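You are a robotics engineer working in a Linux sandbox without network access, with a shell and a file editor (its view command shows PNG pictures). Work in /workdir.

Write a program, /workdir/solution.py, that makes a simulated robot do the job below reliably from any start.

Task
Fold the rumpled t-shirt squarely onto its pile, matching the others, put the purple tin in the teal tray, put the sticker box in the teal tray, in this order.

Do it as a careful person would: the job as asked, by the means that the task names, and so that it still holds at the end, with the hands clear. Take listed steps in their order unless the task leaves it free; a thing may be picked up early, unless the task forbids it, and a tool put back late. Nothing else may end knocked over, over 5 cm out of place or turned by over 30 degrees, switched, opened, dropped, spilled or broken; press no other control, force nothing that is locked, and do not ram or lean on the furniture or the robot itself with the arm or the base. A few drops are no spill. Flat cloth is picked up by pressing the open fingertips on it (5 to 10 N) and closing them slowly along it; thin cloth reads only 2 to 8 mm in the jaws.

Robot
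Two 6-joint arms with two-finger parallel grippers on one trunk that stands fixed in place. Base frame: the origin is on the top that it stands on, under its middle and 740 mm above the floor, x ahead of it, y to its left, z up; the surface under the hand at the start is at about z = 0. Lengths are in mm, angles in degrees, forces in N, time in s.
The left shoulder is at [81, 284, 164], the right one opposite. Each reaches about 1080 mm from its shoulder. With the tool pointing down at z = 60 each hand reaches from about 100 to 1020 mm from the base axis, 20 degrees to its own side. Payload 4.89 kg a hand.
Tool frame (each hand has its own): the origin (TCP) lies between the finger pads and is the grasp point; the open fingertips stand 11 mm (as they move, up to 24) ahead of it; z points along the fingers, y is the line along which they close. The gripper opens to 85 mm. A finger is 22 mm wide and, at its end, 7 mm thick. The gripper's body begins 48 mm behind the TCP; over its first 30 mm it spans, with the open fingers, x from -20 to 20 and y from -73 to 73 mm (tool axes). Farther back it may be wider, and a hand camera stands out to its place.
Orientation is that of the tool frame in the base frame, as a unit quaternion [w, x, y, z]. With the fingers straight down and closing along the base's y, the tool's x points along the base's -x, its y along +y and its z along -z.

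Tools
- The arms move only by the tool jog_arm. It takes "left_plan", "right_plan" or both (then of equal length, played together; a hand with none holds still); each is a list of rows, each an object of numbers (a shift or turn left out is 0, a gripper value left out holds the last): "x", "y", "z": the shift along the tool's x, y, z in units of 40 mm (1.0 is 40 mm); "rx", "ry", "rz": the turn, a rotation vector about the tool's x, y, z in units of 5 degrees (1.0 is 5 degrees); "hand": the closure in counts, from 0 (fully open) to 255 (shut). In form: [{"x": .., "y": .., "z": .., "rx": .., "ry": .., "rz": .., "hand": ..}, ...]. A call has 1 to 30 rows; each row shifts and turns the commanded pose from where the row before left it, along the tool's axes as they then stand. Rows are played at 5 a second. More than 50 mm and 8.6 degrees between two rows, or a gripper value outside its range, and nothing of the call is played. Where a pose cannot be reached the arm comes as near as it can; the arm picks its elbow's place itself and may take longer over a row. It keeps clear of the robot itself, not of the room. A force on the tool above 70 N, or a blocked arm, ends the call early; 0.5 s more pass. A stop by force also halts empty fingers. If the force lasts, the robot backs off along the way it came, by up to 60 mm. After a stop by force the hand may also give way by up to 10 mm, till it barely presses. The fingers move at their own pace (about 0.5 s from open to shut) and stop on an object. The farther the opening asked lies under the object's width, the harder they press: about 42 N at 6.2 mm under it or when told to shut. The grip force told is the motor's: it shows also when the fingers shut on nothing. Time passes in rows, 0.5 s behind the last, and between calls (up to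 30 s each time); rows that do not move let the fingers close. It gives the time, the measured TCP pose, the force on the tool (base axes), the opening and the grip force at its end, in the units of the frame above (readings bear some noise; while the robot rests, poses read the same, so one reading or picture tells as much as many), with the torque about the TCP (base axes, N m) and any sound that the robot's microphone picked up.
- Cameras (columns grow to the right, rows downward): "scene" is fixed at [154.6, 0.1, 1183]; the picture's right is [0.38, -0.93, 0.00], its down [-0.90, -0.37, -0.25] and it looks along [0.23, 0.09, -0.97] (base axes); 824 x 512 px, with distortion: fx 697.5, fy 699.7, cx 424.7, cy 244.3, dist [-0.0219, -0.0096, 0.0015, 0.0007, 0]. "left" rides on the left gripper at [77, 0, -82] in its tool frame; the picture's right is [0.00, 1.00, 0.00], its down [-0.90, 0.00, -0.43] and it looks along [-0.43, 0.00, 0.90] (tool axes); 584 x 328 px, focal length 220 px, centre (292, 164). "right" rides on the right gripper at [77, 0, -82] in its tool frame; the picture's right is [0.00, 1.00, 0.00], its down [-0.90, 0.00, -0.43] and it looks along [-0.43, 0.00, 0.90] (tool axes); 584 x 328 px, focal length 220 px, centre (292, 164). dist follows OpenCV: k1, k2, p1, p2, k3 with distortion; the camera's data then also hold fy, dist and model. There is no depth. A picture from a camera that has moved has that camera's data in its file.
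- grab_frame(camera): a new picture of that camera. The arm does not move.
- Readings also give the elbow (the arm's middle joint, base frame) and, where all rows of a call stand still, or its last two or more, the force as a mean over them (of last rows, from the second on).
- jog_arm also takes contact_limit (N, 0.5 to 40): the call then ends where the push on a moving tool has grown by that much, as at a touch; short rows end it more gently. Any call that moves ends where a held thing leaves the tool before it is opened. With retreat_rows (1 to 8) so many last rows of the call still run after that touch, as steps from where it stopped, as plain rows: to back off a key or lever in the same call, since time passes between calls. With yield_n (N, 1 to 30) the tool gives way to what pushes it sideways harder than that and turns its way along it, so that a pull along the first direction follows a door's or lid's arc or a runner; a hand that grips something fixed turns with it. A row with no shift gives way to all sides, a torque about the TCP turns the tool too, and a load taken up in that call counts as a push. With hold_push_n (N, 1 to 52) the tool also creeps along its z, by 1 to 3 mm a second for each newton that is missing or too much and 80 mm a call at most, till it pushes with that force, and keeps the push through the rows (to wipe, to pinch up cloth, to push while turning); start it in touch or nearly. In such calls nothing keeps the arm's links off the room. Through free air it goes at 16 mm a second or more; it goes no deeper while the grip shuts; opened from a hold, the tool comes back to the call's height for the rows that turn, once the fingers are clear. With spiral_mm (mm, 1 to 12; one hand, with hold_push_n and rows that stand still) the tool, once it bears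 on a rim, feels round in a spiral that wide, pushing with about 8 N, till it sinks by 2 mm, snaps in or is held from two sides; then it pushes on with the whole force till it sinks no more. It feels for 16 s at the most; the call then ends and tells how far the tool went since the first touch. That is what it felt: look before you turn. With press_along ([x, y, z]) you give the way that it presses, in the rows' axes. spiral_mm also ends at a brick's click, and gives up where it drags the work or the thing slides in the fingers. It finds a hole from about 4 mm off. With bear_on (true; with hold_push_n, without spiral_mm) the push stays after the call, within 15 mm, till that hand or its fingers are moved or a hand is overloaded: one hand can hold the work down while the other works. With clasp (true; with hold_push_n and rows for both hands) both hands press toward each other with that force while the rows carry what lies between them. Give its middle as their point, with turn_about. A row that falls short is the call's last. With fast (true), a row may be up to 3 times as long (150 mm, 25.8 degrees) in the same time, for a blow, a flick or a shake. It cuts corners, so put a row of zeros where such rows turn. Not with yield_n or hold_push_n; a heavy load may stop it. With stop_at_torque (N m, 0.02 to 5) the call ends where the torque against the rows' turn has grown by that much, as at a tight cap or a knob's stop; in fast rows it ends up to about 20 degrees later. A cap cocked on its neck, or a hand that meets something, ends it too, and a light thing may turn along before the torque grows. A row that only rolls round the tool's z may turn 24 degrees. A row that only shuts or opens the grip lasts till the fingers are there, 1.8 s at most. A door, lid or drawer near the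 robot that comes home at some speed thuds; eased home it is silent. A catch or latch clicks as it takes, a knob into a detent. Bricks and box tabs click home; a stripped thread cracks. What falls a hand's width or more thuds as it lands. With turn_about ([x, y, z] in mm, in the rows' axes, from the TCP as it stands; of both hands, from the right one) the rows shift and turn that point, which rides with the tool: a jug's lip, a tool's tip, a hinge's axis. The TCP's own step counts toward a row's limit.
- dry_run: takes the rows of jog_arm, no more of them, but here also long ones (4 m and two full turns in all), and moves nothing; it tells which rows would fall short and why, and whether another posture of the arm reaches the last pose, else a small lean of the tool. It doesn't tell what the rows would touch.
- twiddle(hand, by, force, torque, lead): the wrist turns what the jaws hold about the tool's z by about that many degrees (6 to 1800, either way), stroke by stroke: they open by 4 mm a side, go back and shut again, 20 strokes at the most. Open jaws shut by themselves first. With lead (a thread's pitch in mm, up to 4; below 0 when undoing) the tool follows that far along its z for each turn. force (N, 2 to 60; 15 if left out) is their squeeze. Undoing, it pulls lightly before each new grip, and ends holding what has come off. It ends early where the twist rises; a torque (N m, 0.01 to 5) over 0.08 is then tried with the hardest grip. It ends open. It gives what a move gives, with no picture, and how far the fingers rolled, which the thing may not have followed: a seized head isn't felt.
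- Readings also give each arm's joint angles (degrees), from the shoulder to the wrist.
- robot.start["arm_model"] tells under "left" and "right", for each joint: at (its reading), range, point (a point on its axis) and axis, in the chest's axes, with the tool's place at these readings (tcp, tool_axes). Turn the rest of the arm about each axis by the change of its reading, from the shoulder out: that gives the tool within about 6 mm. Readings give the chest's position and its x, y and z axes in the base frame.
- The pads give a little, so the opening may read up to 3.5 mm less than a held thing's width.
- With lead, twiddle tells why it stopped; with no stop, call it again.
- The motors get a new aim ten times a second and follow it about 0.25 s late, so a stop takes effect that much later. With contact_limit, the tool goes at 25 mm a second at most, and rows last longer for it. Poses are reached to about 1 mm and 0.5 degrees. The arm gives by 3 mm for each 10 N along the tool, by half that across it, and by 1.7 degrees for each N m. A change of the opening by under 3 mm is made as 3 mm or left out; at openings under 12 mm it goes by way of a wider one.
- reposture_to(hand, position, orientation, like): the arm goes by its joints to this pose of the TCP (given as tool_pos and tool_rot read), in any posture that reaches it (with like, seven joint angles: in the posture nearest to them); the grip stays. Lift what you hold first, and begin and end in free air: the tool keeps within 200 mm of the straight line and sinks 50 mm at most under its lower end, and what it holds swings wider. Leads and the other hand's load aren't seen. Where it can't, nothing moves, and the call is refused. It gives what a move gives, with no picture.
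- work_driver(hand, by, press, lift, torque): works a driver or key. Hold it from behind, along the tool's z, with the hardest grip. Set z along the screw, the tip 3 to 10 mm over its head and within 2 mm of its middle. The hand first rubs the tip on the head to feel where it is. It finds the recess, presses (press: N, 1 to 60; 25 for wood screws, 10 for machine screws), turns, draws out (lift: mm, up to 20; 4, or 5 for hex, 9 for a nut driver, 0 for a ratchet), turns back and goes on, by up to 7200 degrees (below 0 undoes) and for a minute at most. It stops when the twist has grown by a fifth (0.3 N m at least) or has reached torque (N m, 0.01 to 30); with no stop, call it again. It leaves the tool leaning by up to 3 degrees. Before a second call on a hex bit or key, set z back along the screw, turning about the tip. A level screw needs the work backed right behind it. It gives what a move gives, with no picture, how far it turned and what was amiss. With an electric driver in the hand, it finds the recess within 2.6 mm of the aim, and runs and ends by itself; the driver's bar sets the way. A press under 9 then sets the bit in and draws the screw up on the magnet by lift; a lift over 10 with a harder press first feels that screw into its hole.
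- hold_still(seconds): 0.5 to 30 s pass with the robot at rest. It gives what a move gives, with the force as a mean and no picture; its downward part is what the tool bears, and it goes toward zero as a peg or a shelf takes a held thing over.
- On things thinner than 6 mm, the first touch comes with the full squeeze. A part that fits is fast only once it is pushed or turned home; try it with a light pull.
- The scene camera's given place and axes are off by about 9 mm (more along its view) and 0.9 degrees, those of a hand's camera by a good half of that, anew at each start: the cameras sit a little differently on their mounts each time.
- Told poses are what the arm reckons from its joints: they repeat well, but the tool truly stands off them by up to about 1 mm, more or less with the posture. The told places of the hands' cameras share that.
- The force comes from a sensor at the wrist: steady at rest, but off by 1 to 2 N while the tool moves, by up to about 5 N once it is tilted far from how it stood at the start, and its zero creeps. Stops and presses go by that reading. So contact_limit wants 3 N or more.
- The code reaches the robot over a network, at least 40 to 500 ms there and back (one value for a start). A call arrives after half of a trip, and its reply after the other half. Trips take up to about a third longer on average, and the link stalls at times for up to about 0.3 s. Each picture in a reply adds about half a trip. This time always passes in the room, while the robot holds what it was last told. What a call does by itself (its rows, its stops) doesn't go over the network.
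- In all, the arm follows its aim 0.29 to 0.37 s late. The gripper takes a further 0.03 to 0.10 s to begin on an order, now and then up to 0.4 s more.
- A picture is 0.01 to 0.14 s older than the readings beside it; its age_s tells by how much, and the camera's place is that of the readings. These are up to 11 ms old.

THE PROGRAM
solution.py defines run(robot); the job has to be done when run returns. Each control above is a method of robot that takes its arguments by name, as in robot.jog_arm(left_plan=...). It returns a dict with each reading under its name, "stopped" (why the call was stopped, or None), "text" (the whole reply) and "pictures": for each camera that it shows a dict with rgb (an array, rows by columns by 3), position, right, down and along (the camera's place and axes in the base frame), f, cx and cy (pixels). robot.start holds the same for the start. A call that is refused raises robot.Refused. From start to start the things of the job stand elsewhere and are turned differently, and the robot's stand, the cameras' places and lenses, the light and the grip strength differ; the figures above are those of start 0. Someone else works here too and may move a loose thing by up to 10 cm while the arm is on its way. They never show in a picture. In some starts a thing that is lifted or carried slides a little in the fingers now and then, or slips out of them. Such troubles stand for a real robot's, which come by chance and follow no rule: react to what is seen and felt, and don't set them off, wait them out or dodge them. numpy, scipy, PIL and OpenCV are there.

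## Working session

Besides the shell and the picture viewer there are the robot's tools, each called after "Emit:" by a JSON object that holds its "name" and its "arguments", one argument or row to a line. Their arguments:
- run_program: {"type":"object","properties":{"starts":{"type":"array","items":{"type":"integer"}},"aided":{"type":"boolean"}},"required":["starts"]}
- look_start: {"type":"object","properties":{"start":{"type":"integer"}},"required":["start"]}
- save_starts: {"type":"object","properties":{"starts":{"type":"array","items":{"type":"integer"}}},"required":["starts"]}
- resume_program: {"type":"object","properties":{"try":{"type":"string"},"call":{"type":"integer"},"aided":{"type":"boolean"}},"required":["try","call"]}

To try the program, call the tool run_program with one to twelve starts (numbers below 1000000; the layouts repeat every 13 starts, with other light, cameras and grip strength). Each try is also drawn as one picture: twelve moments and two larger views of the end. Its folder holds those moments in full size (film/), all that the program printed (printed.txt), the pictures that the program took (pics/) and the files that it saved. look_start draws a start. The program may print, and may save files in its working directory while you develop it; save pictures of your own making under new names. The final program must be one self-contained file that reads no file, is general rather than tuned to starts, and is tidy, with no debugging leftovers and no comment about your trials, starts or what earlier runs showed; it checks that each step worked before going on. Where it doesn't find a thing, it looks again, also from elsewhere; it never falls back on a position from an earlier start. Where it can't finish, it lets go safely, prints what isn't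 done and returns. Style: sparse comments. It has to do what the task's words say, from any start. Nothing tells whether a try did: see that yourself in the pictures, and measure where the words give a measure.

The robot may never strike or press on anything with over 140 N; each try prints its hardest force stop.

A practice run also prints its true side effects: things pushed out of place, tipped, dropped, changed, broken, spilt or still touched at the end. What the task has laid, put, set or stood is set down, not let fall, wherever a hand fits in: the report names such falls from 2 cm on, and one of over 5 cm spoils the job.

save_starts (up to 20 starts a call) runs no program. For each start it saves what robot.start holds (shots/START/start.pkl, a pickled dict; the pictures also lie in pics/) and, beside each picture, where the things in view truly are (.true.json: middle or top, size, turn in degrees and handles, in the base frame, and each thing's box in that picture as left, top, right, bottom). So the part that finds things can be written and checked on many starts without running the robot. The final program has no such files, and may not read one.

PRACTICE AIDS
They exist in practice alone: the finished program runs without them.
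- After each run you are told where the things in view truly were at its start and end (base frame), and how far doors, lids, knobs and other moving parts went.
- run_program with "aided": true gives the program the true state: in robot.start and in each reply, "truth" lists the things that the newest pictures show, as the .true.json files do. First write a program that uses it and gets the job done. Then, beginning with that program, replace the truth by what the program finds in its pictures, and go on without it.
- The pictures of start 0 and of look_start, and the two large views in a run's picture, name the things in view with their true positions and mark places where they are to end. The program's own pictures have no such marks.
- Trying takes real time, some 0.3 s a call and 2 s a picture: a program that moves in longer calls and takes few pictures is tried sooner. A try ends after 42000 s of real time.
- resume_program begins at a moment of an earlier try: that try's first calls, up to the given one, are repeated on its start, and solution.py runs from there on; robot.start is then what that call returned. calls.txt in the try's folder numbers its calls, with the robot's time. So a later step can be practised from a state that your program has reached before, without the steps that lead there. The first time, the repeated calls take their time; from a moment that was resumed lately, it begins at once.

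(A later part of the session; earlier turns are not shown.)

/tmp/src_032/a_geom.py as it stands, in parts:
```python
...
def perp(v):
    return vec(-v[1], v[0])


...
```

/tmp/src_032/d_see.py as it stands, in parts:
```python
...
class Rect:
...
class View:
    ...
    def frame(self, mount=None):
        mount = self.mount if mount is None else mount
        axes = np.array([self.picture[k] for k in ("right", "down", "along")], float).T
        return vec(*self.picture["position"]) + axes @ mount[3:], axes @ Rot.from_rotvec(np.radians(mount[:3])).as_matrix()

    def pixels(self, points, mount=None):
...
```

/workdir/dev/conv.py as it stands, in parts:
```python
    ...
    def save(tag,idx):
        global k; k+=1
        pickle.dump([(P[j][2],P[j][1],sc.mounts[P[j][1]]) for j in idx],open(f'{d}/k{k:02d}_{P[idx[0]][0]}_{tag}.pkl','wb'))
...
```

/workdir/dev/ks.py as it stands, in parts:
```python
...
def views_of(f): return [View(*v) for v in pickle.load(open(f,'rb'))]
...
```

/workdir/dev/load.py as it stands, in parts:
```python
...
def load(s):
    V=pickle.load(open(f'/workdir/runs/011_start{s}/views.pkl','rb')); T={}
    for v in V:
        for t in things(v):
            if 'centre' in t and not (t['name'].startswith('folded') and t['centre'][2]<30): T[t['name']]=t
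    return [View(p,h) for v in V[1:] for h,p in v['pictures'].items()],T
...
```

```bash
cd /workdir && sed -n 1,352p solution.py
```

```text
"""Folds the rumpled t-shirt onto its pile, then puts the tin and the sticker box in the tray."""
import copy
import itertools
import math
from contextlib import suppress
from functools import partial

import cv2
import numpy as np
from scipy import ndimage as ndi
from scipy.optimize import least_squares
from scipy.spatial.transform import Rotation as Rot

HANDS = ("left", "right")
OTHER = {"left": "right", "right": "left"}
SIDE = {"left": 1, "right": -1}
TIP = 24.0  # shut fingertips, ahead of the TCP
LOW = 30.0  # the height allowed for the tray and the small things
SHORT = 385  # the least length of a shirt that lies spread out
PATIENCE = 2200  # seconds to spend on the shirt


class Trouble(Exception):
    """A step could not be made or did not work."""


class Missed(Trouble):
    """A pinch failed and left the cloth as it lay."""


def vec(*a):
    return np.array(a, float)


def norm(v):
    return float(np.linalg.norm(v))


def unit(v):
    return np.asarray(v, float) / max(norm(v), 1e-9)


def perp(v):
    return vec(-v[1], v[0])


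def heading(v):
    return math.degrees(math.atan2(v[1], v[0]))


def bearing(deg):
    return vec(math.cos(math.radians(deg)), math.sin(math.radians(deg)))


def wrap(deg, period=360):
    return (deg + period / 2) % period - period / 2


def turn(axis, deg):
    return Rot.from_rotvec(unit(axis) * math.radians(deg)).as_matrix()


def down(yaw=0.0, lean=0.0, towards=(1, 0)):
    """Fingers down, turned by yaw about the vertical, their tips leaning towards a direction."""
    return turn((towards[1], -towards[0], 0), lean) @ turn((0, 0, 1), yaw) @ np.diag([-1.0, 1.0, -1.0])


def yaw_of(R):
    return heading(vec(R[1, 1] - R[0, 0], -R[1, 0] - R[0, 1]))


def angle_between(R, S):
    return math.degrees(math.acos(np.clip((np.trace(R.T @ S) - 1) / 2, -1, 1)))


class Chain:
    """One arm's kinematics and bulk, from the model that the robot tells."""

    def __init__(self, start, hand):
        m = start["arm_model"][hand]
        axes, origin = np.array(start["chest axes"], float).T, np.array(start["chest position"], float)
        self.used = [i for i, a in enumerate(m["axis"]) if norm(a) > 0.5]
        self.at = np.array(m["at"], float)[self.used]
        self.range = np.array(m["range"], float)[self.used] + (3, -3)
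        self.range[2] = np.clip(self.range[2], -157.5, 157.5)  # beyond this the forearm meets the upper arm
        self.point = np.array(m["point"], float)[self.used] @ axes.T + origin
        self.axis = np.array([unit(a) for a in np.array(m["axis"], float)[self.used] @ axes.T])
        self.tcp = axes @ np.array(m["tcp"], float) + origin
        self.rot = axes @ np.array(m["tool_axes"], float).T
        self.base = self.point[0]

    def forward(self, q):
        R, t, points, axes = np.eye(3), np.zeros(3), [], []
        turns = Rot.from_rotvec(self.axis * np.radians(q - self.at)[:, None]).as_matrix()
        for p, a, S in zip(self.point, self.axis, turns):
            points.append(R @ p + t)
            axes.append(R @ a)
            R, t = R @ S, t + R @ (p - S @ p)
        return R @ self.tcp + t, R @ self.rot, np.array(points), np.array(axes)

    def solve(self, p, R, q):
        for _ in range(20):
            tcp, S, points, axes = self.forward(q)
            e = np.concatenate([p - tcp, 300 * Rot.from_matrix(R @ S.T).as_rotvec()])
            if norm(e) < 1:
                return q
            J = np.concatenate([np.cross(axes, tcp - points), 300 * axes], 1).T
            dq = np.degrees(J.T @ np.linalg.solve(J @ J.T + 100 * np.eye(6), e))
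            q = np.clip(q + dq * min(1, 20 / np.abs(dq).max()), *self.range.T)
        return None

    def spheres(self, q, gap):
        """Centres and radii of spheres that cover the arm, from the shoulder to the hand."""
        tcp, R, P, _ = self.forward(q)
        x, y, z = R.T
        inward, wrist, half = unit(P[1] - P[0]), tcp - 242 * z, 28 + 0.4 * gap
        links = [(P[0], P[1] + 15 * inward, 66, 3), (P[1], P[2] + 131 * inward, 56, 8), (P[2] + 146 * inward, P[2], 60, 3),
                 (P[2], P[3], 48, 9), (P[3], P[4] + 10 * inward, 46, 4), (P[4], wrist, 46, 3), (wrist - 10 * z, tcp - 110 * z, 44, 5),
                 (tcp + 45 * x - 95 * z, tcp + 80 * x - 90 * z, 28, 2), (tcp - 65 * z - half * y, tcp - 65 * z + half * y, 22, 4),
                 (tcp + 10 * z - gap / 2 * y, tcp + 10 * z + gap / 2 * y, 14, 3)]
        return (np.concatenate([np.linspace(a, b, n) for a, b, _, n in links]),
                np.concatenate([np.full(n, r) for _, _, r, n in links]))

    def stretch(self, p, R):
        """The distance from the shoulder to the first wrist joint at this pose."""
        wrist = p - 242 * R[:, 2] - self.base
        out = math.sqrt(max(norm(wrist[:2]) ** 2 - 133 ** 2, 0))
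        ahead = bearing(heading(wrist) + np.sign(self.base[1]) * math.degrees(math.atan2(133, out)))
        along, up = unit((R[:2, 2] @ ahead, R[2, 2]))
        return math.hypot(out + 100 * up, wrist[2] - 100 * along)

    def reach_lean(self, p):
        """The least lean of the fingers, outwards or inwards, that keeps the elbow within its range at this place."""
        out = p[:2] - self.base[:2]
        lean = np.radians(np.arange(-20, 90.0, 0.25))
        r = np.sqrt(np.maximum((norm(out) - 242 * np.sin(lean)) ** 2 - 133 ** 2, 0)) - 100 * np.cos(lean)
        span = np.hypot(r, p[2] + 242 * np.cos(lean) - 100 * np.sin(lean) - self.base[2])
        cost = np.abs(lean) + np.abs(span - np.clip(span, 175, 775))
        return turn((out[1], -out[0], 0), math.degrees(lean[np.argmin(cost)]))


class Arms:
    """Moves the hands along checked paths. A copy without a robot rehearses the same moves."""

    def __init__(self, robot):
        self.robot = robot
        self.chain = {h: Chain(robot.start, h) for h in HANDS}
        self.height = lambda xy: np.zeros(len(xy))
        self.aim, self.joints, self.opening, self.track = {}, {}, {}, []
        self.leeway = 10  # taken off the margins between the robot's own parts, which it guards by itself too
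        self.note(robot.start, HANDS)

    def note(self, reply, sync=()):
        self.last = reply
        for h in HANDS:
            w, x, y, z = reply[h + "_tool_rot"]
            if h in sync:
                self.aim[h] = vec(*reply[h + "_tool_pos"]), Rot.from_quat([x, y, z, w]).as_matrix()
            self.joints[h] = vec(*reply[h + "_joint angles"])[self.chain[h].used]
            self.opening[h] = reply[h + "_finger_gap"]

    def pos(self, h):
        return self.aim[h][0].copy()

    def force(self, h):
        return vec(*self.last[h + "_contact_force"]) if self.robot else np.zeros(3)

    def grip(self, h):
        return self.last[h + "_gripper_force"] if self.robot else 40.0

    def holds(self, h):
        return not self.robot or self.opening[h] > 0.4

    def can(self, action, leeway=0):
        ghost = copy.copy(self)
        ghost.robot, ghost.track, ghost.leeway = None, [], leeway
        ghost.aim, ghost.joints, ghost.opening = dict(self.aim), dict(self.joints), dict(self.opening)
        try:
            action(ghost)
        except Trouble:
            return False
        return not self.robot or self.robot_can(ghost.track)

    def robot_can(self, track):
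        """Asks the robot about the last pose of each rehearsed move and about the tightest ones on the way."""
        poses, room = zip(*sum(track, []))
        ends = set(np.cumsum([len(move) for move in track][:20]) - 1) | {len(poses) - 1}
        stretches = np.array_split(range(len(poses)), min(30 - len(ends), len(poses)))
        picks = sorted(ends | {min(stretch, key=lambda i: room[i]) for stretch in stretches})
        try:
            reply = self.robot.dry_run(**{h + "_plan": self.rows(h, [poses[i][h] for i in picks]) for h in HANDS})
        except self.robot.Refused:
            return True
        return "would fall short" not in reply["text"]

    def choose(self, actions):
        """The first of these actions that passes its rehearsal."""
        for leeway, action in itertools.product(sorted({0, self.leeway}), actions):
            if self.can(action, leeway):
                return action
        raise Trouble("no way to reach it")

    def first(self, actions):
        return self.choose(actions)(self)

    def clearance(self, bulk):
        """The room to spare between the robot's own parts, and towards the things on the table."""
        (c, r), (d, s) = bulk["left"], bulk["right"]
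        own, room = {"the other arm": (np.linalg.norm(c[:, None] - d, axis=2) - r[:, None] - s).min() - 30}, {}
        for h, (c, r) in bulk.items():
            own[h + " arm's own links"] = (np.linalg.norm(c[:14, None] - c[23:], axis=2) - r[:14, None] - r[23:]).min() - 5
            own["the base, " + h] = (np.linalg.norm(c[23:] - self.chain[h].base * (1, 1, 0.3), axis=1) - r[23:]).min() - 85
            own["the mast, " + h] = (np.hypot(c[:, 0], c[:, 1]) - r).min() - 32
            rim = c[:, None, :2] + 0.7 * r[:, None, None] * vec((0, 0), (1, 0), (-1, 0), (0, 1), (0, -1))
            top = self.height(rim.reshape(-1, 2)).reshape(-1, 5).max(1)
            above = c[:, 2] - r - top
            room["things on the table, " + h] = above[:-3].min() - 4
            room["things at the fingers, " + h] = np.where(top[-3:] > 0, above[-3:], 50).min() + 7
        return room | {what: spare + self.leeway for what, spare in own.items()}, min(own.values())

    def check(self, paths):
        joints, opening = dict(self.joints), dict(self.opening)
        bulk = {h: self.chain[h].spheres(joints[h], opening[h]) for h in HANDS}
        before, stray, tightest = self.clearance(bulk)[0], 8 if self.robot else 0, []
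        for row in zip(*paths.values()):
            for h, (p, R, gap) in zip(paths, row):
                q = self.chain[h].solve(p, R, joints[h])
                if q is None or np.abs(q - joints[h]).max() > 35:
                    raise Trouble(f"the {h} hand cannot reach {np.round(p)}")
                joints[h], opening[h] = q, opening[h] if gap is None else gap
                bulk[h] = self.chain[h].spheres(q, opening[h])
            room, least = self.clearance(bulk)
            tightest.append(least)
            for what in room:
                if room[what] < min(0, before[what] - 3) - stray:
                    raise Trouble(f"too near {what} at {np.round(row[0][0])}")
        return joints, opening, tightest

    def rows(self, h, poses):
        p, R = self.aim[h]
        out = []
        for q, S, gap in poses:
            values = *(R.T @ (q - p) / 40), *np.degrees(Rot.from_matrix(R.T @ S).as_rotvec()) / 5
            out.append(dict(zip(("x", "y", "z", "rx", "ry", "rz"), map(float, values))))
            if gap is not None:
                out[-1]["hand"] = float(np.clip(255 * (1 - gap / 85), 0, 255))
            p, R = q, S
        return out

    def play(self, paths, **options):
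        """Returns False where a contact limit ended the move."""
        joints, opening, tightest = self.check(paths)
        if not self.robot:
            self.joints, self.opening = joints, opening
            poses = [{h: (*self.aim[h], None) for h in HANDS} | dict(zip(paths, row)) for row in zip(*paths.values())]
            self.track.append(list(zip(poses, tightest)))
            self.aim.update({h: path[-1][:2] for h, path in paths.items()})
            return True
        for i in range(0, len(next(iter(paths.values()))), 30):
            part = {h: path[i:i + 30] for h, path in paths.items()}
            try:
                reply = self.robot.jog_arm(**{h + "_plan": self.rows(h, p) for h, p in part.items()}, **options)
            except self.robot.Refused as why:
                raise Trouble(f"move refused: {why}")
            self.aim.update({h: p[-1][:2] for h, p in part.items()})
            pushed = part if "hold_push_n" in options else ()
            astray = [h for h in part if h not in pushed and norm(self.aim[h][0] - reply[h + "_tool_pos"]) > 15]
            self.note(reply, HANDS if reply["stopped"] else astray or pushed)
            if reply["stopped"] and "contact_limit" in options:
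                return False
            if reply["stopped"] or astray:
                raise Trouble(reply["stopped"] or "a hand fell short")
        return True

    def path(self, legs, step, spin, ease, reach):
        """A leg is {hand: (position, rotation, gap)}; what is None or left out stays."""
        hands = [h for h in HANDS if any(h in leg for leg in legs)]
        lean = {h: self.chain[h].reach_lean if reach else lambda p: np.eye(3) for h in hands}
        now = {h: (self.aim[h][0], lean[h](self.aim[h][0]).T @ self.aim[h][1]) for h in hands}
        paths = {h: [] for h in hands}
        for leg in legs:
            goal = {}
            for h in hands:
                (p, R), (q, S, gap) = now[h], (tuple(leg.get(h, ())) + (None,) * 3)[:3]
                q, S = p if q is None else vec(*q), R if S is None else S
                goal[h] = q, S, self.swing(h, p, R, q, S), gap

            def at(h, s):
                (p, R), (q, _, (roll, tilt), gap) = now[h], goal[h]
                place = p + (q - p) * s
                return place, lean[h](place) @ Rot.from_rotvec(tilt * s).as_matrix() @ R @ turn((0, 0, 1), roll * s), gap

            grid = np.linspace(0, 1, 17)
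            cost = np.zeros(len(grid) - 1)
            for h in hands:
                fine = [at(h, s) for s in grid]
                cost = np.maximum(cost, [max(norm(b[0] - a[0]) / step, angle_between(a[1], b[1]) / spin) for a, b in zip(fine, fine[1:])])
            total = np.concatenate([[0], np.cumsum(cost + 1e-6)])
            n = max(1, math.ceil(total[-1] - 1e-3))
            pace = np.concatenate([[0.33, 0.67], np.ones(max(n - 2, 0)), [0.67, 0.33]]) if ease else np.ones(n)
            for s in np.interp(np.cumsum(pace) / pace.sum() * total[-1], total, grid):
                for h in hands:
                    paths[h].append(at(h, s))
            now = {h: goal[h][:2] for h in hands}
        return paths

    def swing(self, h, p, R, q, S):
        """Splits a turn into a tilt and a roll that stays within the last joint's range."""
        axis = np.cross(R[:, 2], S[:, 2])
        tilt = unit(axis) * math.atan2(norm(axis), R[:, 2] @ S[:, 2])
        rest = (Rot.from_rotvec(tilt).as_matrix() @ R).T @ S
        roll = heading(rest[:, 0])
        if abs(roll) > 60:
            out = [heading(v[:2] - self.chain[h].base[:2]) + SIDE[h] * 15 for v in (p, q)]
            yaw = [wrap(yaw_of(M) - o) + o for M, o in zip((R, S), out)]
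            roll += 360 * round((yaw[0] - yaw[1] - roll) / 360)
        return roll, tilt

    def move(self, *legs, step=45.0, spin=7.5, ease=False, reach=True, **options):
        return self.play(self.path(legs, step, spin, ease, reach), **options)


def tip_at(p, R, gap=None):
    return vec(*p) - TIP * R[:, 2], R, gap


def rise(a, hands, z):
    low = [h for h in hands if a.pos(h)[2] < z - 5]
    if low:
        a.first([lambda a, lean=lean: a.move({h: ((*a.pos(h)[:2], z), None if lean else down(yaw_of(a.aim[h][1]))) for h in low})
                 for lean in (True, False)])


def park(a, h):
    place = vec(400, 285, 470) if h == "left" else vec(430, -430, 450)
    if norm(a.pos(h) - place) > 20:
        rise(a, [h], 170)
        a.move({h: (place, down(), 30)})


def travel(a, goals):
    """Takes hands to poses over the table, with the idle one out of the way."""
    rise(a, HANDS, 150)
    over = {h: ((*p[:2], max(p[2], 150)), R, gap) for h, (p, R, gap) in goals.items()}
    idle = [h for h in HANDS if h not in goals]
    ways = [[over]] if idle else [[over], *([{h: over[h]} for h in order] for order in (HANDS, HANDS[::-1]))]

    def go(a, parked, way):
        for h in parked:
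            park(a, h)
        a.move(*way, goals)
```

```bash
cd /workdir && sed -n 873,1116p solution.py; cat dev/load.py dev/dbg.py; cat dev/fake.py; cat dev/e20.py; ls runs | sed 's/_start.*//' | sort | uniq -c | tr '\n' ' '
```

```text
def ways_across(scene, height, overshoots):
    for overshoot, way, run in itertools.product(overshoots, (-1, 1) if scene.middle >= 0 else (1, -1), (height, height - 70)):
        end = np.clip(scene.middle + way * overshoot, scene.right + 50, scene.left - 50)
        start = np.clip(end - way * run, scene.right + 25, scene.left - 25)
        if abs(end - start) > 240:
            yield from ((vec(420, start), vec(420, end), after) for after in (180, 0)[::-way])


def ways_along(scene):
    return [(vec(scene.far - start, scene.middle + aside), vec(end, scene.middle + aside), 90) for aside in (0, -30) for start, end in ((30, 240), (70, 280))]


def drag_heap(scene, shirt):
    """Takes the heap by its topmost fold and draws it out towards the robot."""
    start, end = vec(580, scene.middle), vec(280, scene.middle)

    def drag(a, h):
        travel(a, {h: (vec(*shirt.centre, 190), down(), 50)})
        for z in (75, 55, 38):
            a.move({h: ((*shirt.centre, z), None, 50)})
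            a.move({h: (None, None, 0)})
            if a.holds(h):
                return trail(a, [h], start, end, 320)
        raise Trouble("no cloth in the fingers")

    scene.a.first([partial(drag, h=h) for h in hands_for(shirt.centre)])
    return [end]


def hang_out(a, scene, h):
    """Hangs the shirt from one hand and trails it out, so that its lowest point lies farthest."""
    park(a, OTHER[h])
    trail(a, [h], vec(scene.far - 70, scene.middle), vec(195, scene.middle), 560)
    return [a.pos(h)[:2]]


def drag_by(scene, grips, z=0.0):
    def drag(a, h, grip):
        pinch(a, {h: (grip, down())}, z=z)
        return hang_out(a, scene, h)

    return scene.a.first([partial(drag, h=h, grip=grip) for grip in grips for h in hands_for(grip)])


def drag_by_tip(scene, shirt, tip):
    return drag_by(scene, [shirt.inside(tip, depth) for depth in (19, 45, 70, 110)])


def drag_off_pile(scene, misses):
    grips = [scene.pile.at(x, y) for x, y in ((85, 60), (30, 30), (60, -30), (-20, 0))]
    return drag_by(scene, grips[misses % len(grips):], scene.pile.top + 14)


def lay_pair(scene, shirt, tips):
    """Stretches the shirt between two of its tips and lays it out; returns where these now lie."""
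    ways = [(way, 400, 480) for way in ways_across(scene, 400, (170, 110))] + [(way, 490, 340) for way in ways_along(scene)]
    return scene.a.first([partial(lay_by_two, grips=grips, way=way, height=height, span=span)
                          for depth in (19, 45) for way, height, span in ways
                          for grips in both_ways(*(shirt.inside(tip, depth) for tip in tips))])


def lay_by_hem(scene, shirt, hem):
    """Lays the shirt face down with its hem towards the robot, or else sideways for a change of hands."""
    u = unit(hem[1] - hem[0])
    p, q = (shirt.edge_near(corner - 20 * perp(u), perp(u)) - 12 * perp(u) for corner in (hem[0] + 18 * u, hem[1] - 18 * u))
    grips = dict(left=p, right=q) if shirt.face_up(hem) else dict(left=q, right=p)
    ways = [(grips, (vec(scene.far, scene.middle + aside), vec(250, scene.middle + aside), 90)) for aside in (0, -15, 15)]
    ways += [(grips, way) for way in ways_across(scene, 480, (110, 50)) for grips in both_ways(p, q)]
    return scene.a.first([partial(lay_by_two, grips=grips, way=way, height=505, span=298, gap=28) for grips, way in ways])


def next_pair(shirt, ends):
    """The tip that trailed farthest behind the hands, with the more pointed of the ends that they held."""
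    way = shirt.away_from(ends)
    tip, end = shirt.tip(way), min(map(shirt.end_near, ends), key=lambda end: len(shirt.around(end, 60)))
    return [tip, end] if (tip - ends[0]) @ way > 130 else None


def unfold(scene, stage, ends):
    """Works the shirt into lying flat and face down; returns it with the frame of its body."""
    pairs, hems, near_misses, stuck = 0, 0, 0, 0
    for attempt in itertools.takewhile(lambda _: scene.a.last["clock"] < PATIENCE, itertools.count()):
        try:
            shirt = stage != "piled" and scene.shirt()
            hem = shirt and stuck < 2 and stage != "folded" and shirt.hem()
            tucked = stage == "hemmed" and hem and norm(hem[1] - hem[0]) < 285
            if hem and not shirt.face_up(hem) and shirt.away_from(hem)[0] > 0.97 and norm((hem[0] + hem[1]) / 2 - (240, scene.middle)) < 50:
                body = shirt.spread(hem, min(near_misses / 2, 1))
                if body:
                    return shirt, body
                near_misses += 1
                tucked = tucked or stage == "hemmed" and shirt.depths(hem).max() < SHORT + 5
            pair = shirt and stage == "laid" and pairs < 4 and next_pair(shirt, ends)
            if not shirt:
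                stage, ends = "drawn", drag_off_pile(scene, stuck)
            elif hem and stage == "hemmed" and shirt.away_from(hem)[0] > 0.9 and shirt.rolled(hem):
                stage, ends = "drawn", drag_by_tip(scene, shirt, hem[attempt % 2])
            elif hem and hems < 4 and not tucked:
                stage, ends, hems = "hemmed", lay_by_hem(scene, shirt, hem), hems + 1
            elif stage == "hemmed":
                stage, ends, hems = "laid", lay_pair(scene, shirt, shirt.sleeves(ends)), 0
            elif pair:
                stage, ends, pairs = "laid", lay_pair(scene, shirt, pair), pairs + 1
            elif stage == "hung":
                stage, ends, pairs = "laid", lay_pair(scene, shirt, [shirt.end_near(ends[0]), shirt.farthest(ends[0])]), 0
            elif stage == "drawn":
                stage, ends, hems = "hung", drag_by_tip(scene, shirt, shirt.farthest(ends[0])), 0
            elif stage == "heap" and shirt.area < 33000 and not stuck:
                stage, ends = "drawn", drag_heap(scene, shirt)
            else:
                stage, ends = "drawn", drag_by_tip(scene, shirt, shirt.tip(bearing(137 * attempt)))
            stuck = 0
        except Trouble:
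            stuck += 1
            stage, ends = let_go(scene) or ((stage, ends) if stuck == 1 and ends else ("heap", []))
            if stuck > 5:
                raise
    raise Trouble("the shirt would not lie flat")


def let_go(scene):
    """Lays down in the free lane whatever cloth is still held; then tells the stage reached and where the hands let go."""
    a = scene.a
    hands = [h for h in HANDS if 0.4 < a.opening[h] < 18]
    if not hands:
        return rise(a, HANDS, 150)
    centre = np.mean([a.pos(h) for h in hands], 0)
    ways = [[vec(0, 0, max(330 - centre[2], 0)), vec(470, scene.middle, 330) - centre, vec(400, scene.middle, 40) - centre],
            [vec(0, 0, 45 + a.height(centre[None, :2])[0] - centre[2])], [np.zeros(3)]]

    def set_down(a, shifts):
        for h in HANDS:
            if h not in hands:
                park(a, h)
        a.move(*[{h: (a.pos(h) + shift,) for h in hands} for shift in shifts])
        release(a, hands, 40)
        return "heap", []

    hang = [lambda a: ("hung", hang_out(a, scene, hands[0]))] if len(hands) == 1 and centre[2] > 200 else []
    try:
        return a.first(hang + [partial(set_down, shifts=shifts) for shifts in ways])
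    except Trouble:
        a.move({h: (None, None, 40) for h in hands})
        return "heap", []


def overhang(scene, view, body, side):
    """How far out from the body's middle line the cloth lies beside the chest."""
    for part in scene.loose_cloth(shares([view], 10)[0]):
        local = body.local(GRID[part])
        return (side * local[np.abs(local[:, 0] - body.length + 105) < 65, 1]).max(initial=0)
    raise Trouble("the shirt was not found")


def fold_side(scene, shirt, body, side):
    """Folds one side with its sleeve onto the back, a little farther at the hem so that this end stays hidden later."""
    local = body.local(shirt.points) * (1, side)
    edge = local[local[:, 0] < 45, 1].max()
    sleeve = local[np.abs(local[:, 0] - body.length + 98) < 12, 1].max()
    corner = local[local[:, 1] > edge - 35, 0].min() + 15, edge - 8
    near, far = HANDS[::side]
    half, inward = scene.pile.width / 2 - 6, vec(*-side * perp(body.axis), 0)
    by_shoulder = norm(body.at(corner[0], side * corner[1]) - scene.a.chain[near].base[:2]) < 232
    yaw = {near: -168 * side if by_shoulder else 0, far: 0}  # keeps the hand's camera off the shoulder

    def turn_in(a, out, lean, wide):
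        starts = {near: (*corner, half - 6), far: (body.length - 98, min(sleeve - 13, out), half)}
        fold_over(a, {h: (body.at(x, side * y), body.at(x, side * (2 * line + 11 - y)), yaw[h]) for h, (x, y, line) in starts.items()}, lean)
        release(a, [near])
        a.move({near: (vec(*body.at(body.length - 140, side * (half + wide)), 330), down(-90 * side), 85)})
        for _ in range(3 if a.robot else 0):
            excess = overhang(scene, scene.view(near), body, side) - half
            goal = a.pos(far) + min(1.8 * excess, 45) * inward
            draw_in = lambda a: a.move({far: (goal + (0, 0, 30),)}, {far: (goal,)}, step=25)
            if excess < 3.5 or not a.holds(far) or not a.can(draw_in):
                break
            draw_in(a)
        release(a, [far])

    limit = sleeve + 7
    for _ in range(3):
        action = scene.a.choose([partial(turn_in, out=out, lean=lean, wide=wide) for out in (225, 205, 185, 165, 150, 135) if out < max(limit, 136)
                                 for lean, wide in ((45, 10), (30, 10), (15, 10), (0, 50))])
        try:
            return action(scene.a)
        except Missed:
            limit = action.keywords["out"]
    raise Trouble("the side could not be picked up")


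def measure(scene, axis):
    """The shirt and the rectangle around it, with its length along the given axis."""
    shirt = scene.shirt()
    if shirt is None:
        raise Trouble("the shirt was not found")
    rect = Rect.along(shirt.points, axis)
    return shirt, rect


def measure_strip(scene, axis):
    """The shirt with both sides folded in, and its rectangle along the middle line."""
    shirt, strip = measure(scene, axis)
    along, left, right = strip.edges(shirt.points).T
    strip = Rect.along(shirt.points, unit(strip.axis + np.polyfit(along, (left + right) / 2, 1)[0] * perp(strip.axis)))
    if strip.width > scene.pile.width + 16 or np.median(left - right) < scene.pile.width - 33 or shirt.area < 0.84 * strip.length * strip.width:
        raise Trouble("the sides are not folded squarely")
    return shirt, strip


def fold_hem(scene, shirt, strip, bite):
    """Folds the hem up towards the collar."""
    local, moves = strip.local(shirt.points), {}
    line = strip.length / 2 - scene.pile.length - 8
    across = local[local[:, 0] < 50 - strip.length / 2, 1]
    for h in HANDS:
        y = (across.max() + across.min()) / 2 + SIDE[h] * max(np.ptp(across) / 2 - 14, 63)
        x = local[np.abs(local[:, 1] - y) < 10, 0].min() + bite
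        moves[h] = strip.at(x, y), strip.at(2 * line - x, y), heading(strip.axis) - 90 * SIDE[h]

    def turn_up(a, lean):
        fold_over(a, moves, lean, z=3, land=22)
        release(a, HANDS)

    scene.a.first([partial(turn_up, lean=lean) for lean in (45, 35, 25, 10)])


def fold(scene, shirt, body):
    """Folds the flat shirt to the pile's size and returns the packet's rectangle."""
    pile = scene.pile
    fold_side(scene, shirt, body, 1)
    shirt, _ = measure(scene, body.axis)
    fold_side(scene, shirt, body, -1)
    for bite in (9, 18, 26):
        shirt, strip = measure_strip(scene, body.axis)
        with suppress(Missed):
            fold_hem(scene, shirt, strip, bite)
            break
    shirt, packet = measure(scene, strip.axis)
    if packet.width > pile.width + 16 or not -18 < packet.length - pile.length < 16 or shirt.area < 0.84 * packet.length * packet.width:
        raise Trouble("the hem is not folded squarely")
    _, left, right = packet.edges(shirt.points)[0]
    return Rect(packet.at(0, (left + right) / 2), packet.axis, packet.length, left - right)


exec(open('/workdir/dev/fake.py').read())
from PIL import Image, ImageDraw
S011=(26,27,28,29,31,32,33,34,35,36,37,38)
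def things(r): return r['truth']['things'] if isinstance(r['truth'],dict) else r['truth']
def load(s):
    V=pickle.load(open(f'/workdir/runs/011_start{s}/views.pkl','rb')); T={}
    for v in V:
        for t in things(v):
            if 'centre' in t and not (t['name'].startswith('folded') and t['centre'][2]<30): T[t['name']]=t
    return [View(p,h) for v in V[1:] for h,p in v['pictures'].items()],T
def rgb(view,z=0):
    uv=view.pixels(np.dstack([GRID,np.full(SHAPE,z)])).astype(np.float32)
    return cv2.remap(view.picture['rgb'],uv,None,cv2.INTER_CUBIC)
import time, os, pickle
START = int(os.getcwd().split('start')[-1].split('_')[0]) if 'start' in os.getcwd() else 0
LOG = open('log.txt', 'w')
def ii(v): return [int(round(x)) for x in v]
def trace(*a): print(*a, file=LOG, flush=True)
def shirt_truth(r):
    for t in r.get('truth', {}).get('things', []) if isinstance(r.get('truth'), dict) else r.get('truth', []):
        if 'own_corners' in t: return t
CALLS, LAST = [0], [{}]
def trace_move(a, part, kw):
    r = a.last
    s = f"    #{CALLS[0]} t={r['clock']} w={time.time() % 100000:.0f} n={len(next(iter(part.values())))} {kw or ''} "
    for h in part:
        s += f"| {h[0]} {ii(r[h+'_tool_pos'])} e={ii(np.array(r[h+'_tool_pos']) - part[h][-1][0])} F={r[h+'_contact_force']} g={r[h+'_finger_gap']}/{r[h+'_gripper_force']} "
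    if r['stopped']: s += 'STOP ' + r['stopped']
    extra = [l for l in r['text'].split('\n') if not l.startswith(('left_', 'right_', 'chest', 'clock', 'left joints', 'right joints', 'stops so far', 'hardest press')) and l != r['stopped']]
    trace(s, extra or '')
    t = shirt_truth(r)
    if t: trace('          ', [ii(c) for c in t['own_corners']], ii(t['neck']), t['lies_open'], t['top_z'])
class Counted:
    def __init__(self, robot):
        self.robot, self.Refused = robot, robot.Refused
        self.start = dict(robot.start)
        if 'arm_model' not in self.start:
            self.start['arm_model'] = pickle.load(open('/workdir/shots/0/start.pkl', 'rb'))['arm_model']
    def __getattr__(self, name):
        def call(**kw):
            CALLS[0] += 1
            r = getattr(self.robot, name)(**kw)
            LAST[0] = {**LAST[0], **r}
            return r
        return call
KEPT = [0]
def keep(tag, views):
    KEPT[0] += 1
    pickle.dump([(v.picture, v.hand, v.mount) for v in views], open(f'k{KEPT[0]:02d}_{tag}.pkl', 'wb'))
    trace('KEEP', KEPT[0], tag, 'call', CALLS[0], 't', LAST[0].get('clock'), shirt_truth(LAST[0]) if tag in ('shirt', 'stacked') else '')
def keep_scene(scene):
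    pickle.dump({k: vars(v) if k == 'pile' else v for k, v in vars(scene).items() if k != 'a'}, open('scene.pkl', 'wb'))
def load_scene(a, path):
    sc = Scene.__new__(Scene); sc.a = a
    vars(sc).update(pickle.load(open(path, 'rb'))); sc.pile = Rect(**sc.pile)
    a.height = lambda xy: sample(sc.heights, xy)
    return sc
import pickle, sys, glob, time
def trace(*a): print(*a)
def trace_move(*a): pass
for f in sorted(glob.glob('/workdir/src/[a-y]_*.py')): exec(compile(open(f).read(), f, 'exec'))
np.set_printoptions(precision=1, suppress=True, linewidth=150)
class Fake:
    def __init__(self, s=0): self.start = pickle.load(open(f'/workdir/shots/{s}/start.pkl', 'rb'))
def ghost(s=0):
    a = Arms(Fake(s)); a.robot = None; return a
def keep(*a): pass
def ii(v): return [int(round(x)) for x in v]


def run(robot):
    a = Arms(Counted(robot))
    scene = load_scene(a, f'/workdir/runs/{ {6: "028_start149", 7: "028_start150", 9: "028_start152"}[START % 13] }/scene.pkl')
    scene.look({h: (vec(450, min(scene.middle, 120) + SIDE[h] * 145, 440), down(-90 * SIDE[h]), 85) for h in HANDS})
    scene.look_at_pile(scene.pile.centre)
    for w in (150, 172, 186, 198):
        out = []
        for splay, pitch, dodge in [((20, 20), (45, 45), 0), ((26, 20), (60, 45), 7), ((33, 20), (75, 45), 14), ((36, 20), (80, 50), 18)]:
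            act = partial(carry_to_pile, packet=Rect(vec(535, scene.middle), bearing(2.5), 225, w), pile=scene.pile, splay=dict(zip(HANDS, splay)), pitch=dict(zip(HANDS, pitch)), dodge=dodge)
            out.append(2 if a.can(act) else int(a.can(act, 10)))
        print(w, out)
      1 002       1 003       2 004       1 005       8 006       1 007       1 008       1 009       1 010      12 011       1 012       1 013       6 014       1 015       8 016       1 017       1 018      12 019      12 020      12 021      12 022      12 023      12 024       1 025       1 026       1 027      12 028       1 029       1 030       3 031      12 032 
```

```bash
cd /workdir && cat > dev/kal.py <<'E'
"""pile-aligned stacked views, each side from the camera on that side"""
exec(open('/workdir/dev/ks.py').read().split("if __name__")[0])
def aligned(d,f,k=1.25,z=58):
    sc=pickle.load(open(d+'/scene.pkl','rb')); P=Rect(**sc['pile'])
    u,w=np.meshgrid(np.arange(140,-140,-1/k),np.arange(120,-120,-1/k),indexing='ij')
    xy=P.centre+u[...,None]*P.axis+w[...,None]*perp(P.axis)
    ims=[]
    V=sorted(views_of(f),key=lambda v:v.frame()[0][1])
    for v in V:
        uv=v.pixels(np.dstack([xy,np.full(u.shape,z)])).astype(np.float32)
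        ims.append(cv2.remap(v.picture['rgb'],uv,None,cv2.INTER_CUBIC))
    im=np.where((w<0)[...,None],ims[0],ims[1]); im=np.clip(im*(200/np.percentile(im[...,0],70)),0,255).astype(np.uint8)
    im=Image.fromarray(im); D=ImageDraw.Draw(im)
    D.rectangle([((120-P.width/2)*k,(140-P.length/2)*k),((120+P.width/2)*k,(140+P.length/2)*k)],outline='cyan')
    return im
if __name__=='__main__':
    T=[]; k=float(sys.argv[2]) if len(sys.argv)>2 else 1.25
    ds=[d for r in sys.argv[1].split(',') for d in glob.glob(f'/workdir/runs/{r}_start*')]
    for d in sorted(ds,key=lambda d:(int(d.split('start')[1])%13,d)):
        for f in sorted(glob.glob(d+'/k*stacked.pkl')):
            im=aligned(d,f,k); s=int(d.split('start')[1]); ImageDraw.Draw(im).text((3,3),f'{d.split("/")[-1]} L{s%13}'); T.append(im)
    w,h=T[0].size; per=1800//w
    for j in range(0,len(T),per*(1800//h)):
        part=T[j:j+per*(1800//h)]
        W=Image.new('RGB',(w*per,h*((len(part)+per-1)//per)))
        for i,t in enumerate(part): W.paste(t,(i%per*w,i//per*h))
        W.save(f'/workdir/pics/al{j//(per*(1800//h))}.png'); print(j)
E
python3 dev/kal.py 023,028,032 1.05; for r in 024 025 026 027 029 030 031; do ls -d runs/${r}_*| tr '\n' ' '; echo; done; ls runs/031_start149; sed -n 1,60p src/h_fold.py | grep -n "keep\|trace"; grep -n "keep(\|trace(" src/*.py
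```

```text
0
runs/024_start0 runs/024_start1 runs/024_start10 runs/024_start12 runs/024_start28 runs/024_start3 runs/024_start32 runs/024_start33 runs/024_start34 runs/024_start35 runs/024_start4 runs/024_start5 
runs/025_start137 
runs/026_start131 
runs/027_start131 
runs/029_start137 
runs/030_start149 
runs/031_start149 runs/031_start150 runs/031_start152 
calls.txt
film
film.png
log.txt
pics
printed.txt
solution.py
3:    keep("edge", [view])
19:    yaw = {near: -168 * side if by_shoulder else 0, far: 0}  # keeps the hand's camera off the shoulder
28:            trace("EXCESS", side, round(excess, 1), "sleeve", round(sleeve), "out", out, "lean", lean)
53:    trace("RECT", ii(rect.centre), round(heading(rect.axis), 1), round(rect.length), round(rect.width), round(shirt.area / rect.length / rect.width, 3), rect.edges(shirt.points).round().tolist())
src/a_geom.py:73:    return math.degrees(math.acos(np.clip((np.trace(R.T @ S) - 1) / 2, -1, 1)))
src/b_arms.py:106:            trace("cannot", why)
src/b_arms.py:119:            trace("dry refused", why)
src/b_arms.py:122:            trace("VETO", reply["text"][:300], [[ii(poses[i][h][0]) for h in HANDS] for i in picks])
src/e_scene.py:105:        keep("pile", views)
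src/e_scene.py:119:                    keep("shirt", views)
src/f_shirt.py:97:        trace("spread", ii(foot), round(heading(body.axis), 1), "L", round(body.length), "W", round(body.width), "neck", round(neck), "full", round(full, 3), "sleeves", round(sleeves), "creased", round(creased, 3), "slack", slack)
src/g_unfold.py:95:            trace("STAGE", attempt, stage, "area", shirt and shirt.area, "hem", hem and [ii(p) for p in hem], "up", hem and shirt.face_up(hem), "L", hem and round(shirt.depths(hem).max()))
src/g_unfold.py:124:            trace("TROUBLE", why)
src/h_fold.py:3:    keep("edge", [view])
src/h_fold.py:28:            trace("EXCESS", side, round(excess, 1), "sleeve", round(sleeve), "out", out, "lean", lean)
src/h_fold.py:53:    trace("RECT", ii(rect.centre), round(heading(rect.axis), 1), round(rect.length), round(rect.width), round(shirt.area / rect.length / rect.width, 3), rect.edges(shirt.points).round().tolist())
src/h_fold.py:62:    trace("STRIP", round(heading(strip.axis), 1), round(strip.width))
src/h_fold.py:114:    keep("stacked", views)
src/h_fold.py:123:    trace("PILE over [[far, left], [near, right]]", over.round().tolist(), "bulge", ii(bulge), "aside", round(aside), "logo", logos[0].sum() * 4, pile.local(GRID[logos[0]].mean(0)), "top", print_height(views, GRID[grown(logos[0], 10)]) - pile.top)
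src/i_items.py:29:            keep(name.split()[-1], [view])
src/i_items.py:64:    keep("over", [view])
src/i_items.py:105:            trace("ITEM", name, thing.centre, round(heading(thing.axis)), thing.length, thing.width, "tray", tray.centre, round(heading(tray.axis)), tray.length, tray.width)
src/i_items.py:118:            trace("TROUBLE", why)
src/y_main.py:14:            trace("TROUBLE", why)
src/y_main.py:38:        trace("SCENE", scene.pile.centre, heading(scene.pile.axis), scene.pile.length, scene.pile.width, scene.pile.top, "lane", scene.right, scene.left, scene.middle, scene.seen_at)
```

View /workdir/pics/al0.png

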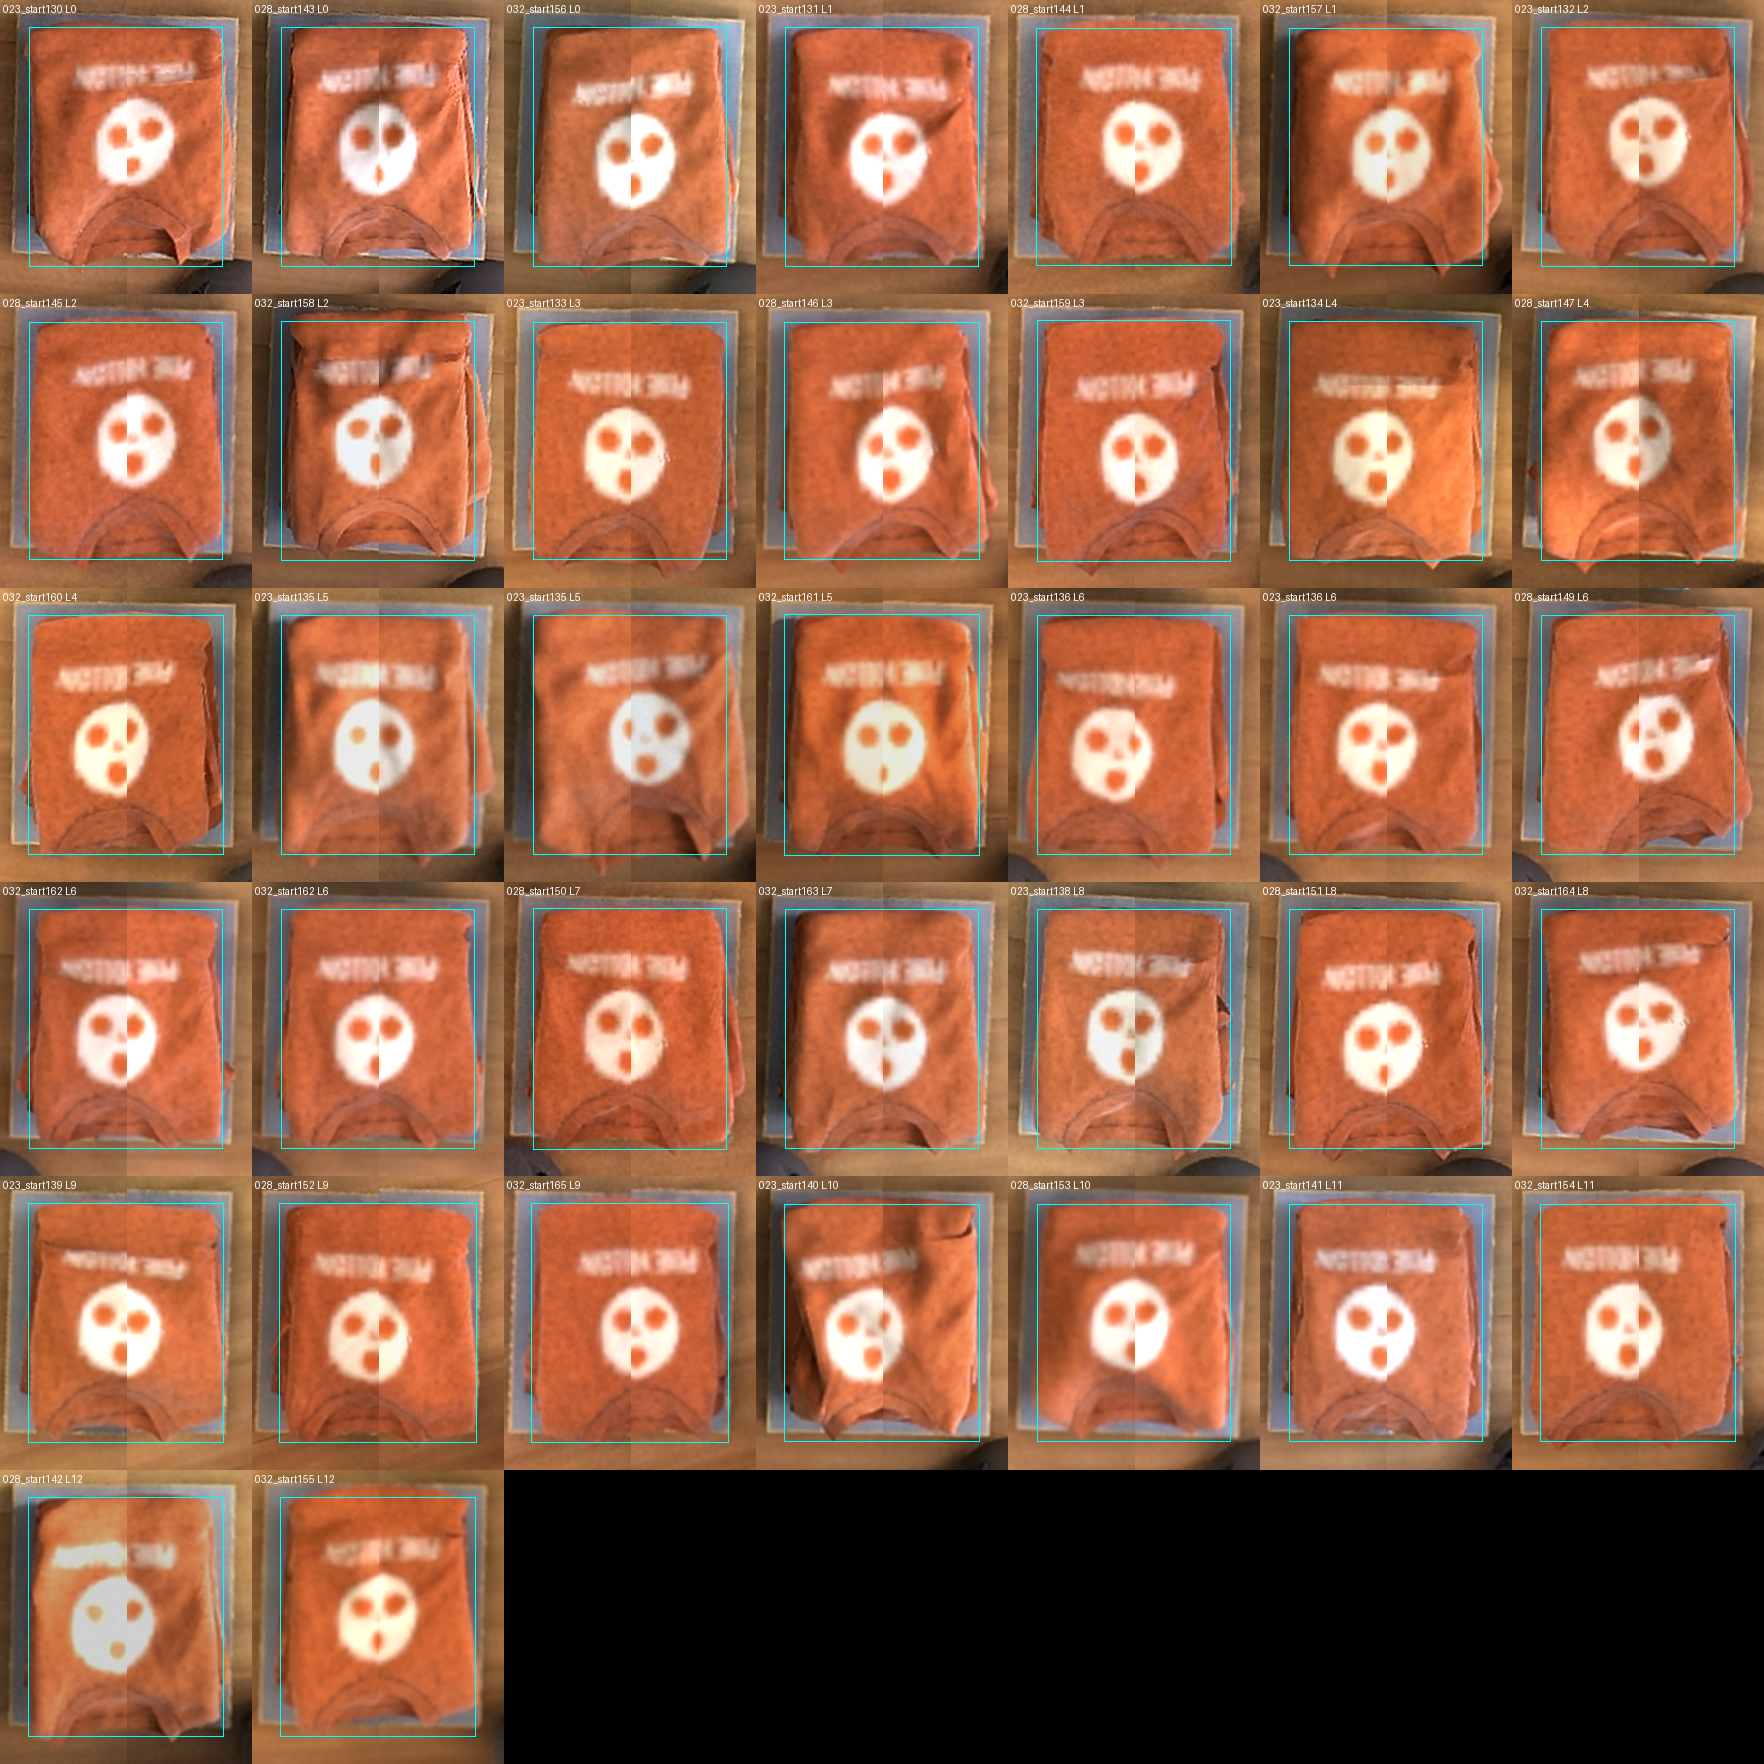

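```bash
cd /workdir && for r in 019 020 021 022 023 024 025 026 027 028 029 030 031; do f=$(ls runs/${r}_*/log.txt 2>/dev/null| head -1); [ -n "$f" ] && echo $r $f $(grep -c "^           \[\[" $f); done; f=runs/024_start1/log.txt; n=$(grep -n "KEEP.*stacked" $f | head -1 | cut -d: -f1); sed -n "$((n-62)),$((n+2))p" $f | cut -c1-330
```

```text
019 runs/019_start66/log.txt 165
020 runs/020_start78/log.txt 162
021 runs/021_start104/log.txt 45
022 runs/022_start117/log.txt 288
023 runs/023_start130/log.txt 0
024 runs/024_start0/log.txt 8
025 runs/025_start137/log.txt 54
026 runs/026_start131/log.txt 15
027 runs/027_start131/log.txt 15
029 runs/029_start137/log.txt 55
030 runs/030_start149/log.txt 215
031 runs/031_start149/log.txt 4sed: invalid option -- '6'
Usage: sed [OPTION]... {script-only-if-no-other-script} [input-file]...

  -n, --quiet, --silent
                 suppress automatic printing of pattern space
      --debug
                 annotate program execution
  -e script, --expression=script
                 add the script to the commands to be executed
  -f script-file, --file=script-file
                 add the contents of script-file to the commands to be executed
  --follow-symlinks
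                 follow symlinks when processing in place
  -i[SUFFIX], --in-place[=SUFFIX]
                 edit files in place (makes backup if SUFFIX supplied)
  -l N, --line-length=N
                 specify the desired line-wrap length for the 'l' command
  --posix
                 disable all GNU extensions.
  -E, -r, --regexp-extended
                 use extended regular expressions in the script
                 (for portability use POSIX -E).
  -s, --separate
                 consider files as separate rather than as a single,
                 continuous long stream.
      --sandbox
                 operate in sandbox mode (disable e/r/w commands).
  -u, --unbuffered
                 load minimal amounts of data from the input files and flush
                 the output buffers more often
  -z, --null-data
                 separate lines by NUL characters
      --help     display this help and exit
      --version  output version information and exit

If no -e, --expression, -f, or --file option is given, then the first
non-option argument is taken as the sed script to interpret.  All
remaining arguments are names of input files; if no input files are
specified, then the standard input is read.

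GNU sed home page: <https://www.gnu.org/software/sed/>.
General help using GNU software: <https://www.gnu.org/gethelp/>.
```

```bash
cd /workdir && cat dev/e19.py; cat dev/e18.py; cat runs/031_start149/printed.txt; nproc; free -g; ls /workdir/runs/032_start157
```

```text
PATIENCE = 1400


def run(robot):
    a = Arms(Counted(robot))
    scene = load_scene(a, glob.glob(f'/workdir/runs/02[38]_start{START}/scene.pkl')[0])
    keep_scene(scene)
    shirt, body = unfold(scene, "hemmed", [vec(250, scene.middle + 140), vec(250, scene.middle - 140)])
    stack(scene, fold(scene, shirt, body))
    trace(neat_on_pile(scene))
import glob
150 [0, 0, 2, 0]
172 [0, 0, 2, 0]
186 [0, 1, 2, 0]
198 [0, 1, 2, 0]
2
               total        used        free      shared  buff/cache   available
Mem:               3           0           3           0           0           3
Swap:              0           0           0
calls.txt
film
film.png
k01_31_shirt.pkl
k02_52_shirt.pkl
k03_74_shirt.pkl
k04_101_shirt.pkl
k05_125_shirt.pkl
k06_147_shirt.pkl
k07_169_shirt.pkl
k08_185_shirt.pkl
k09_191_pile.pkl
k10_215_stacked.pkl
pics
printed.txt
scene.pkl
solution.py
```

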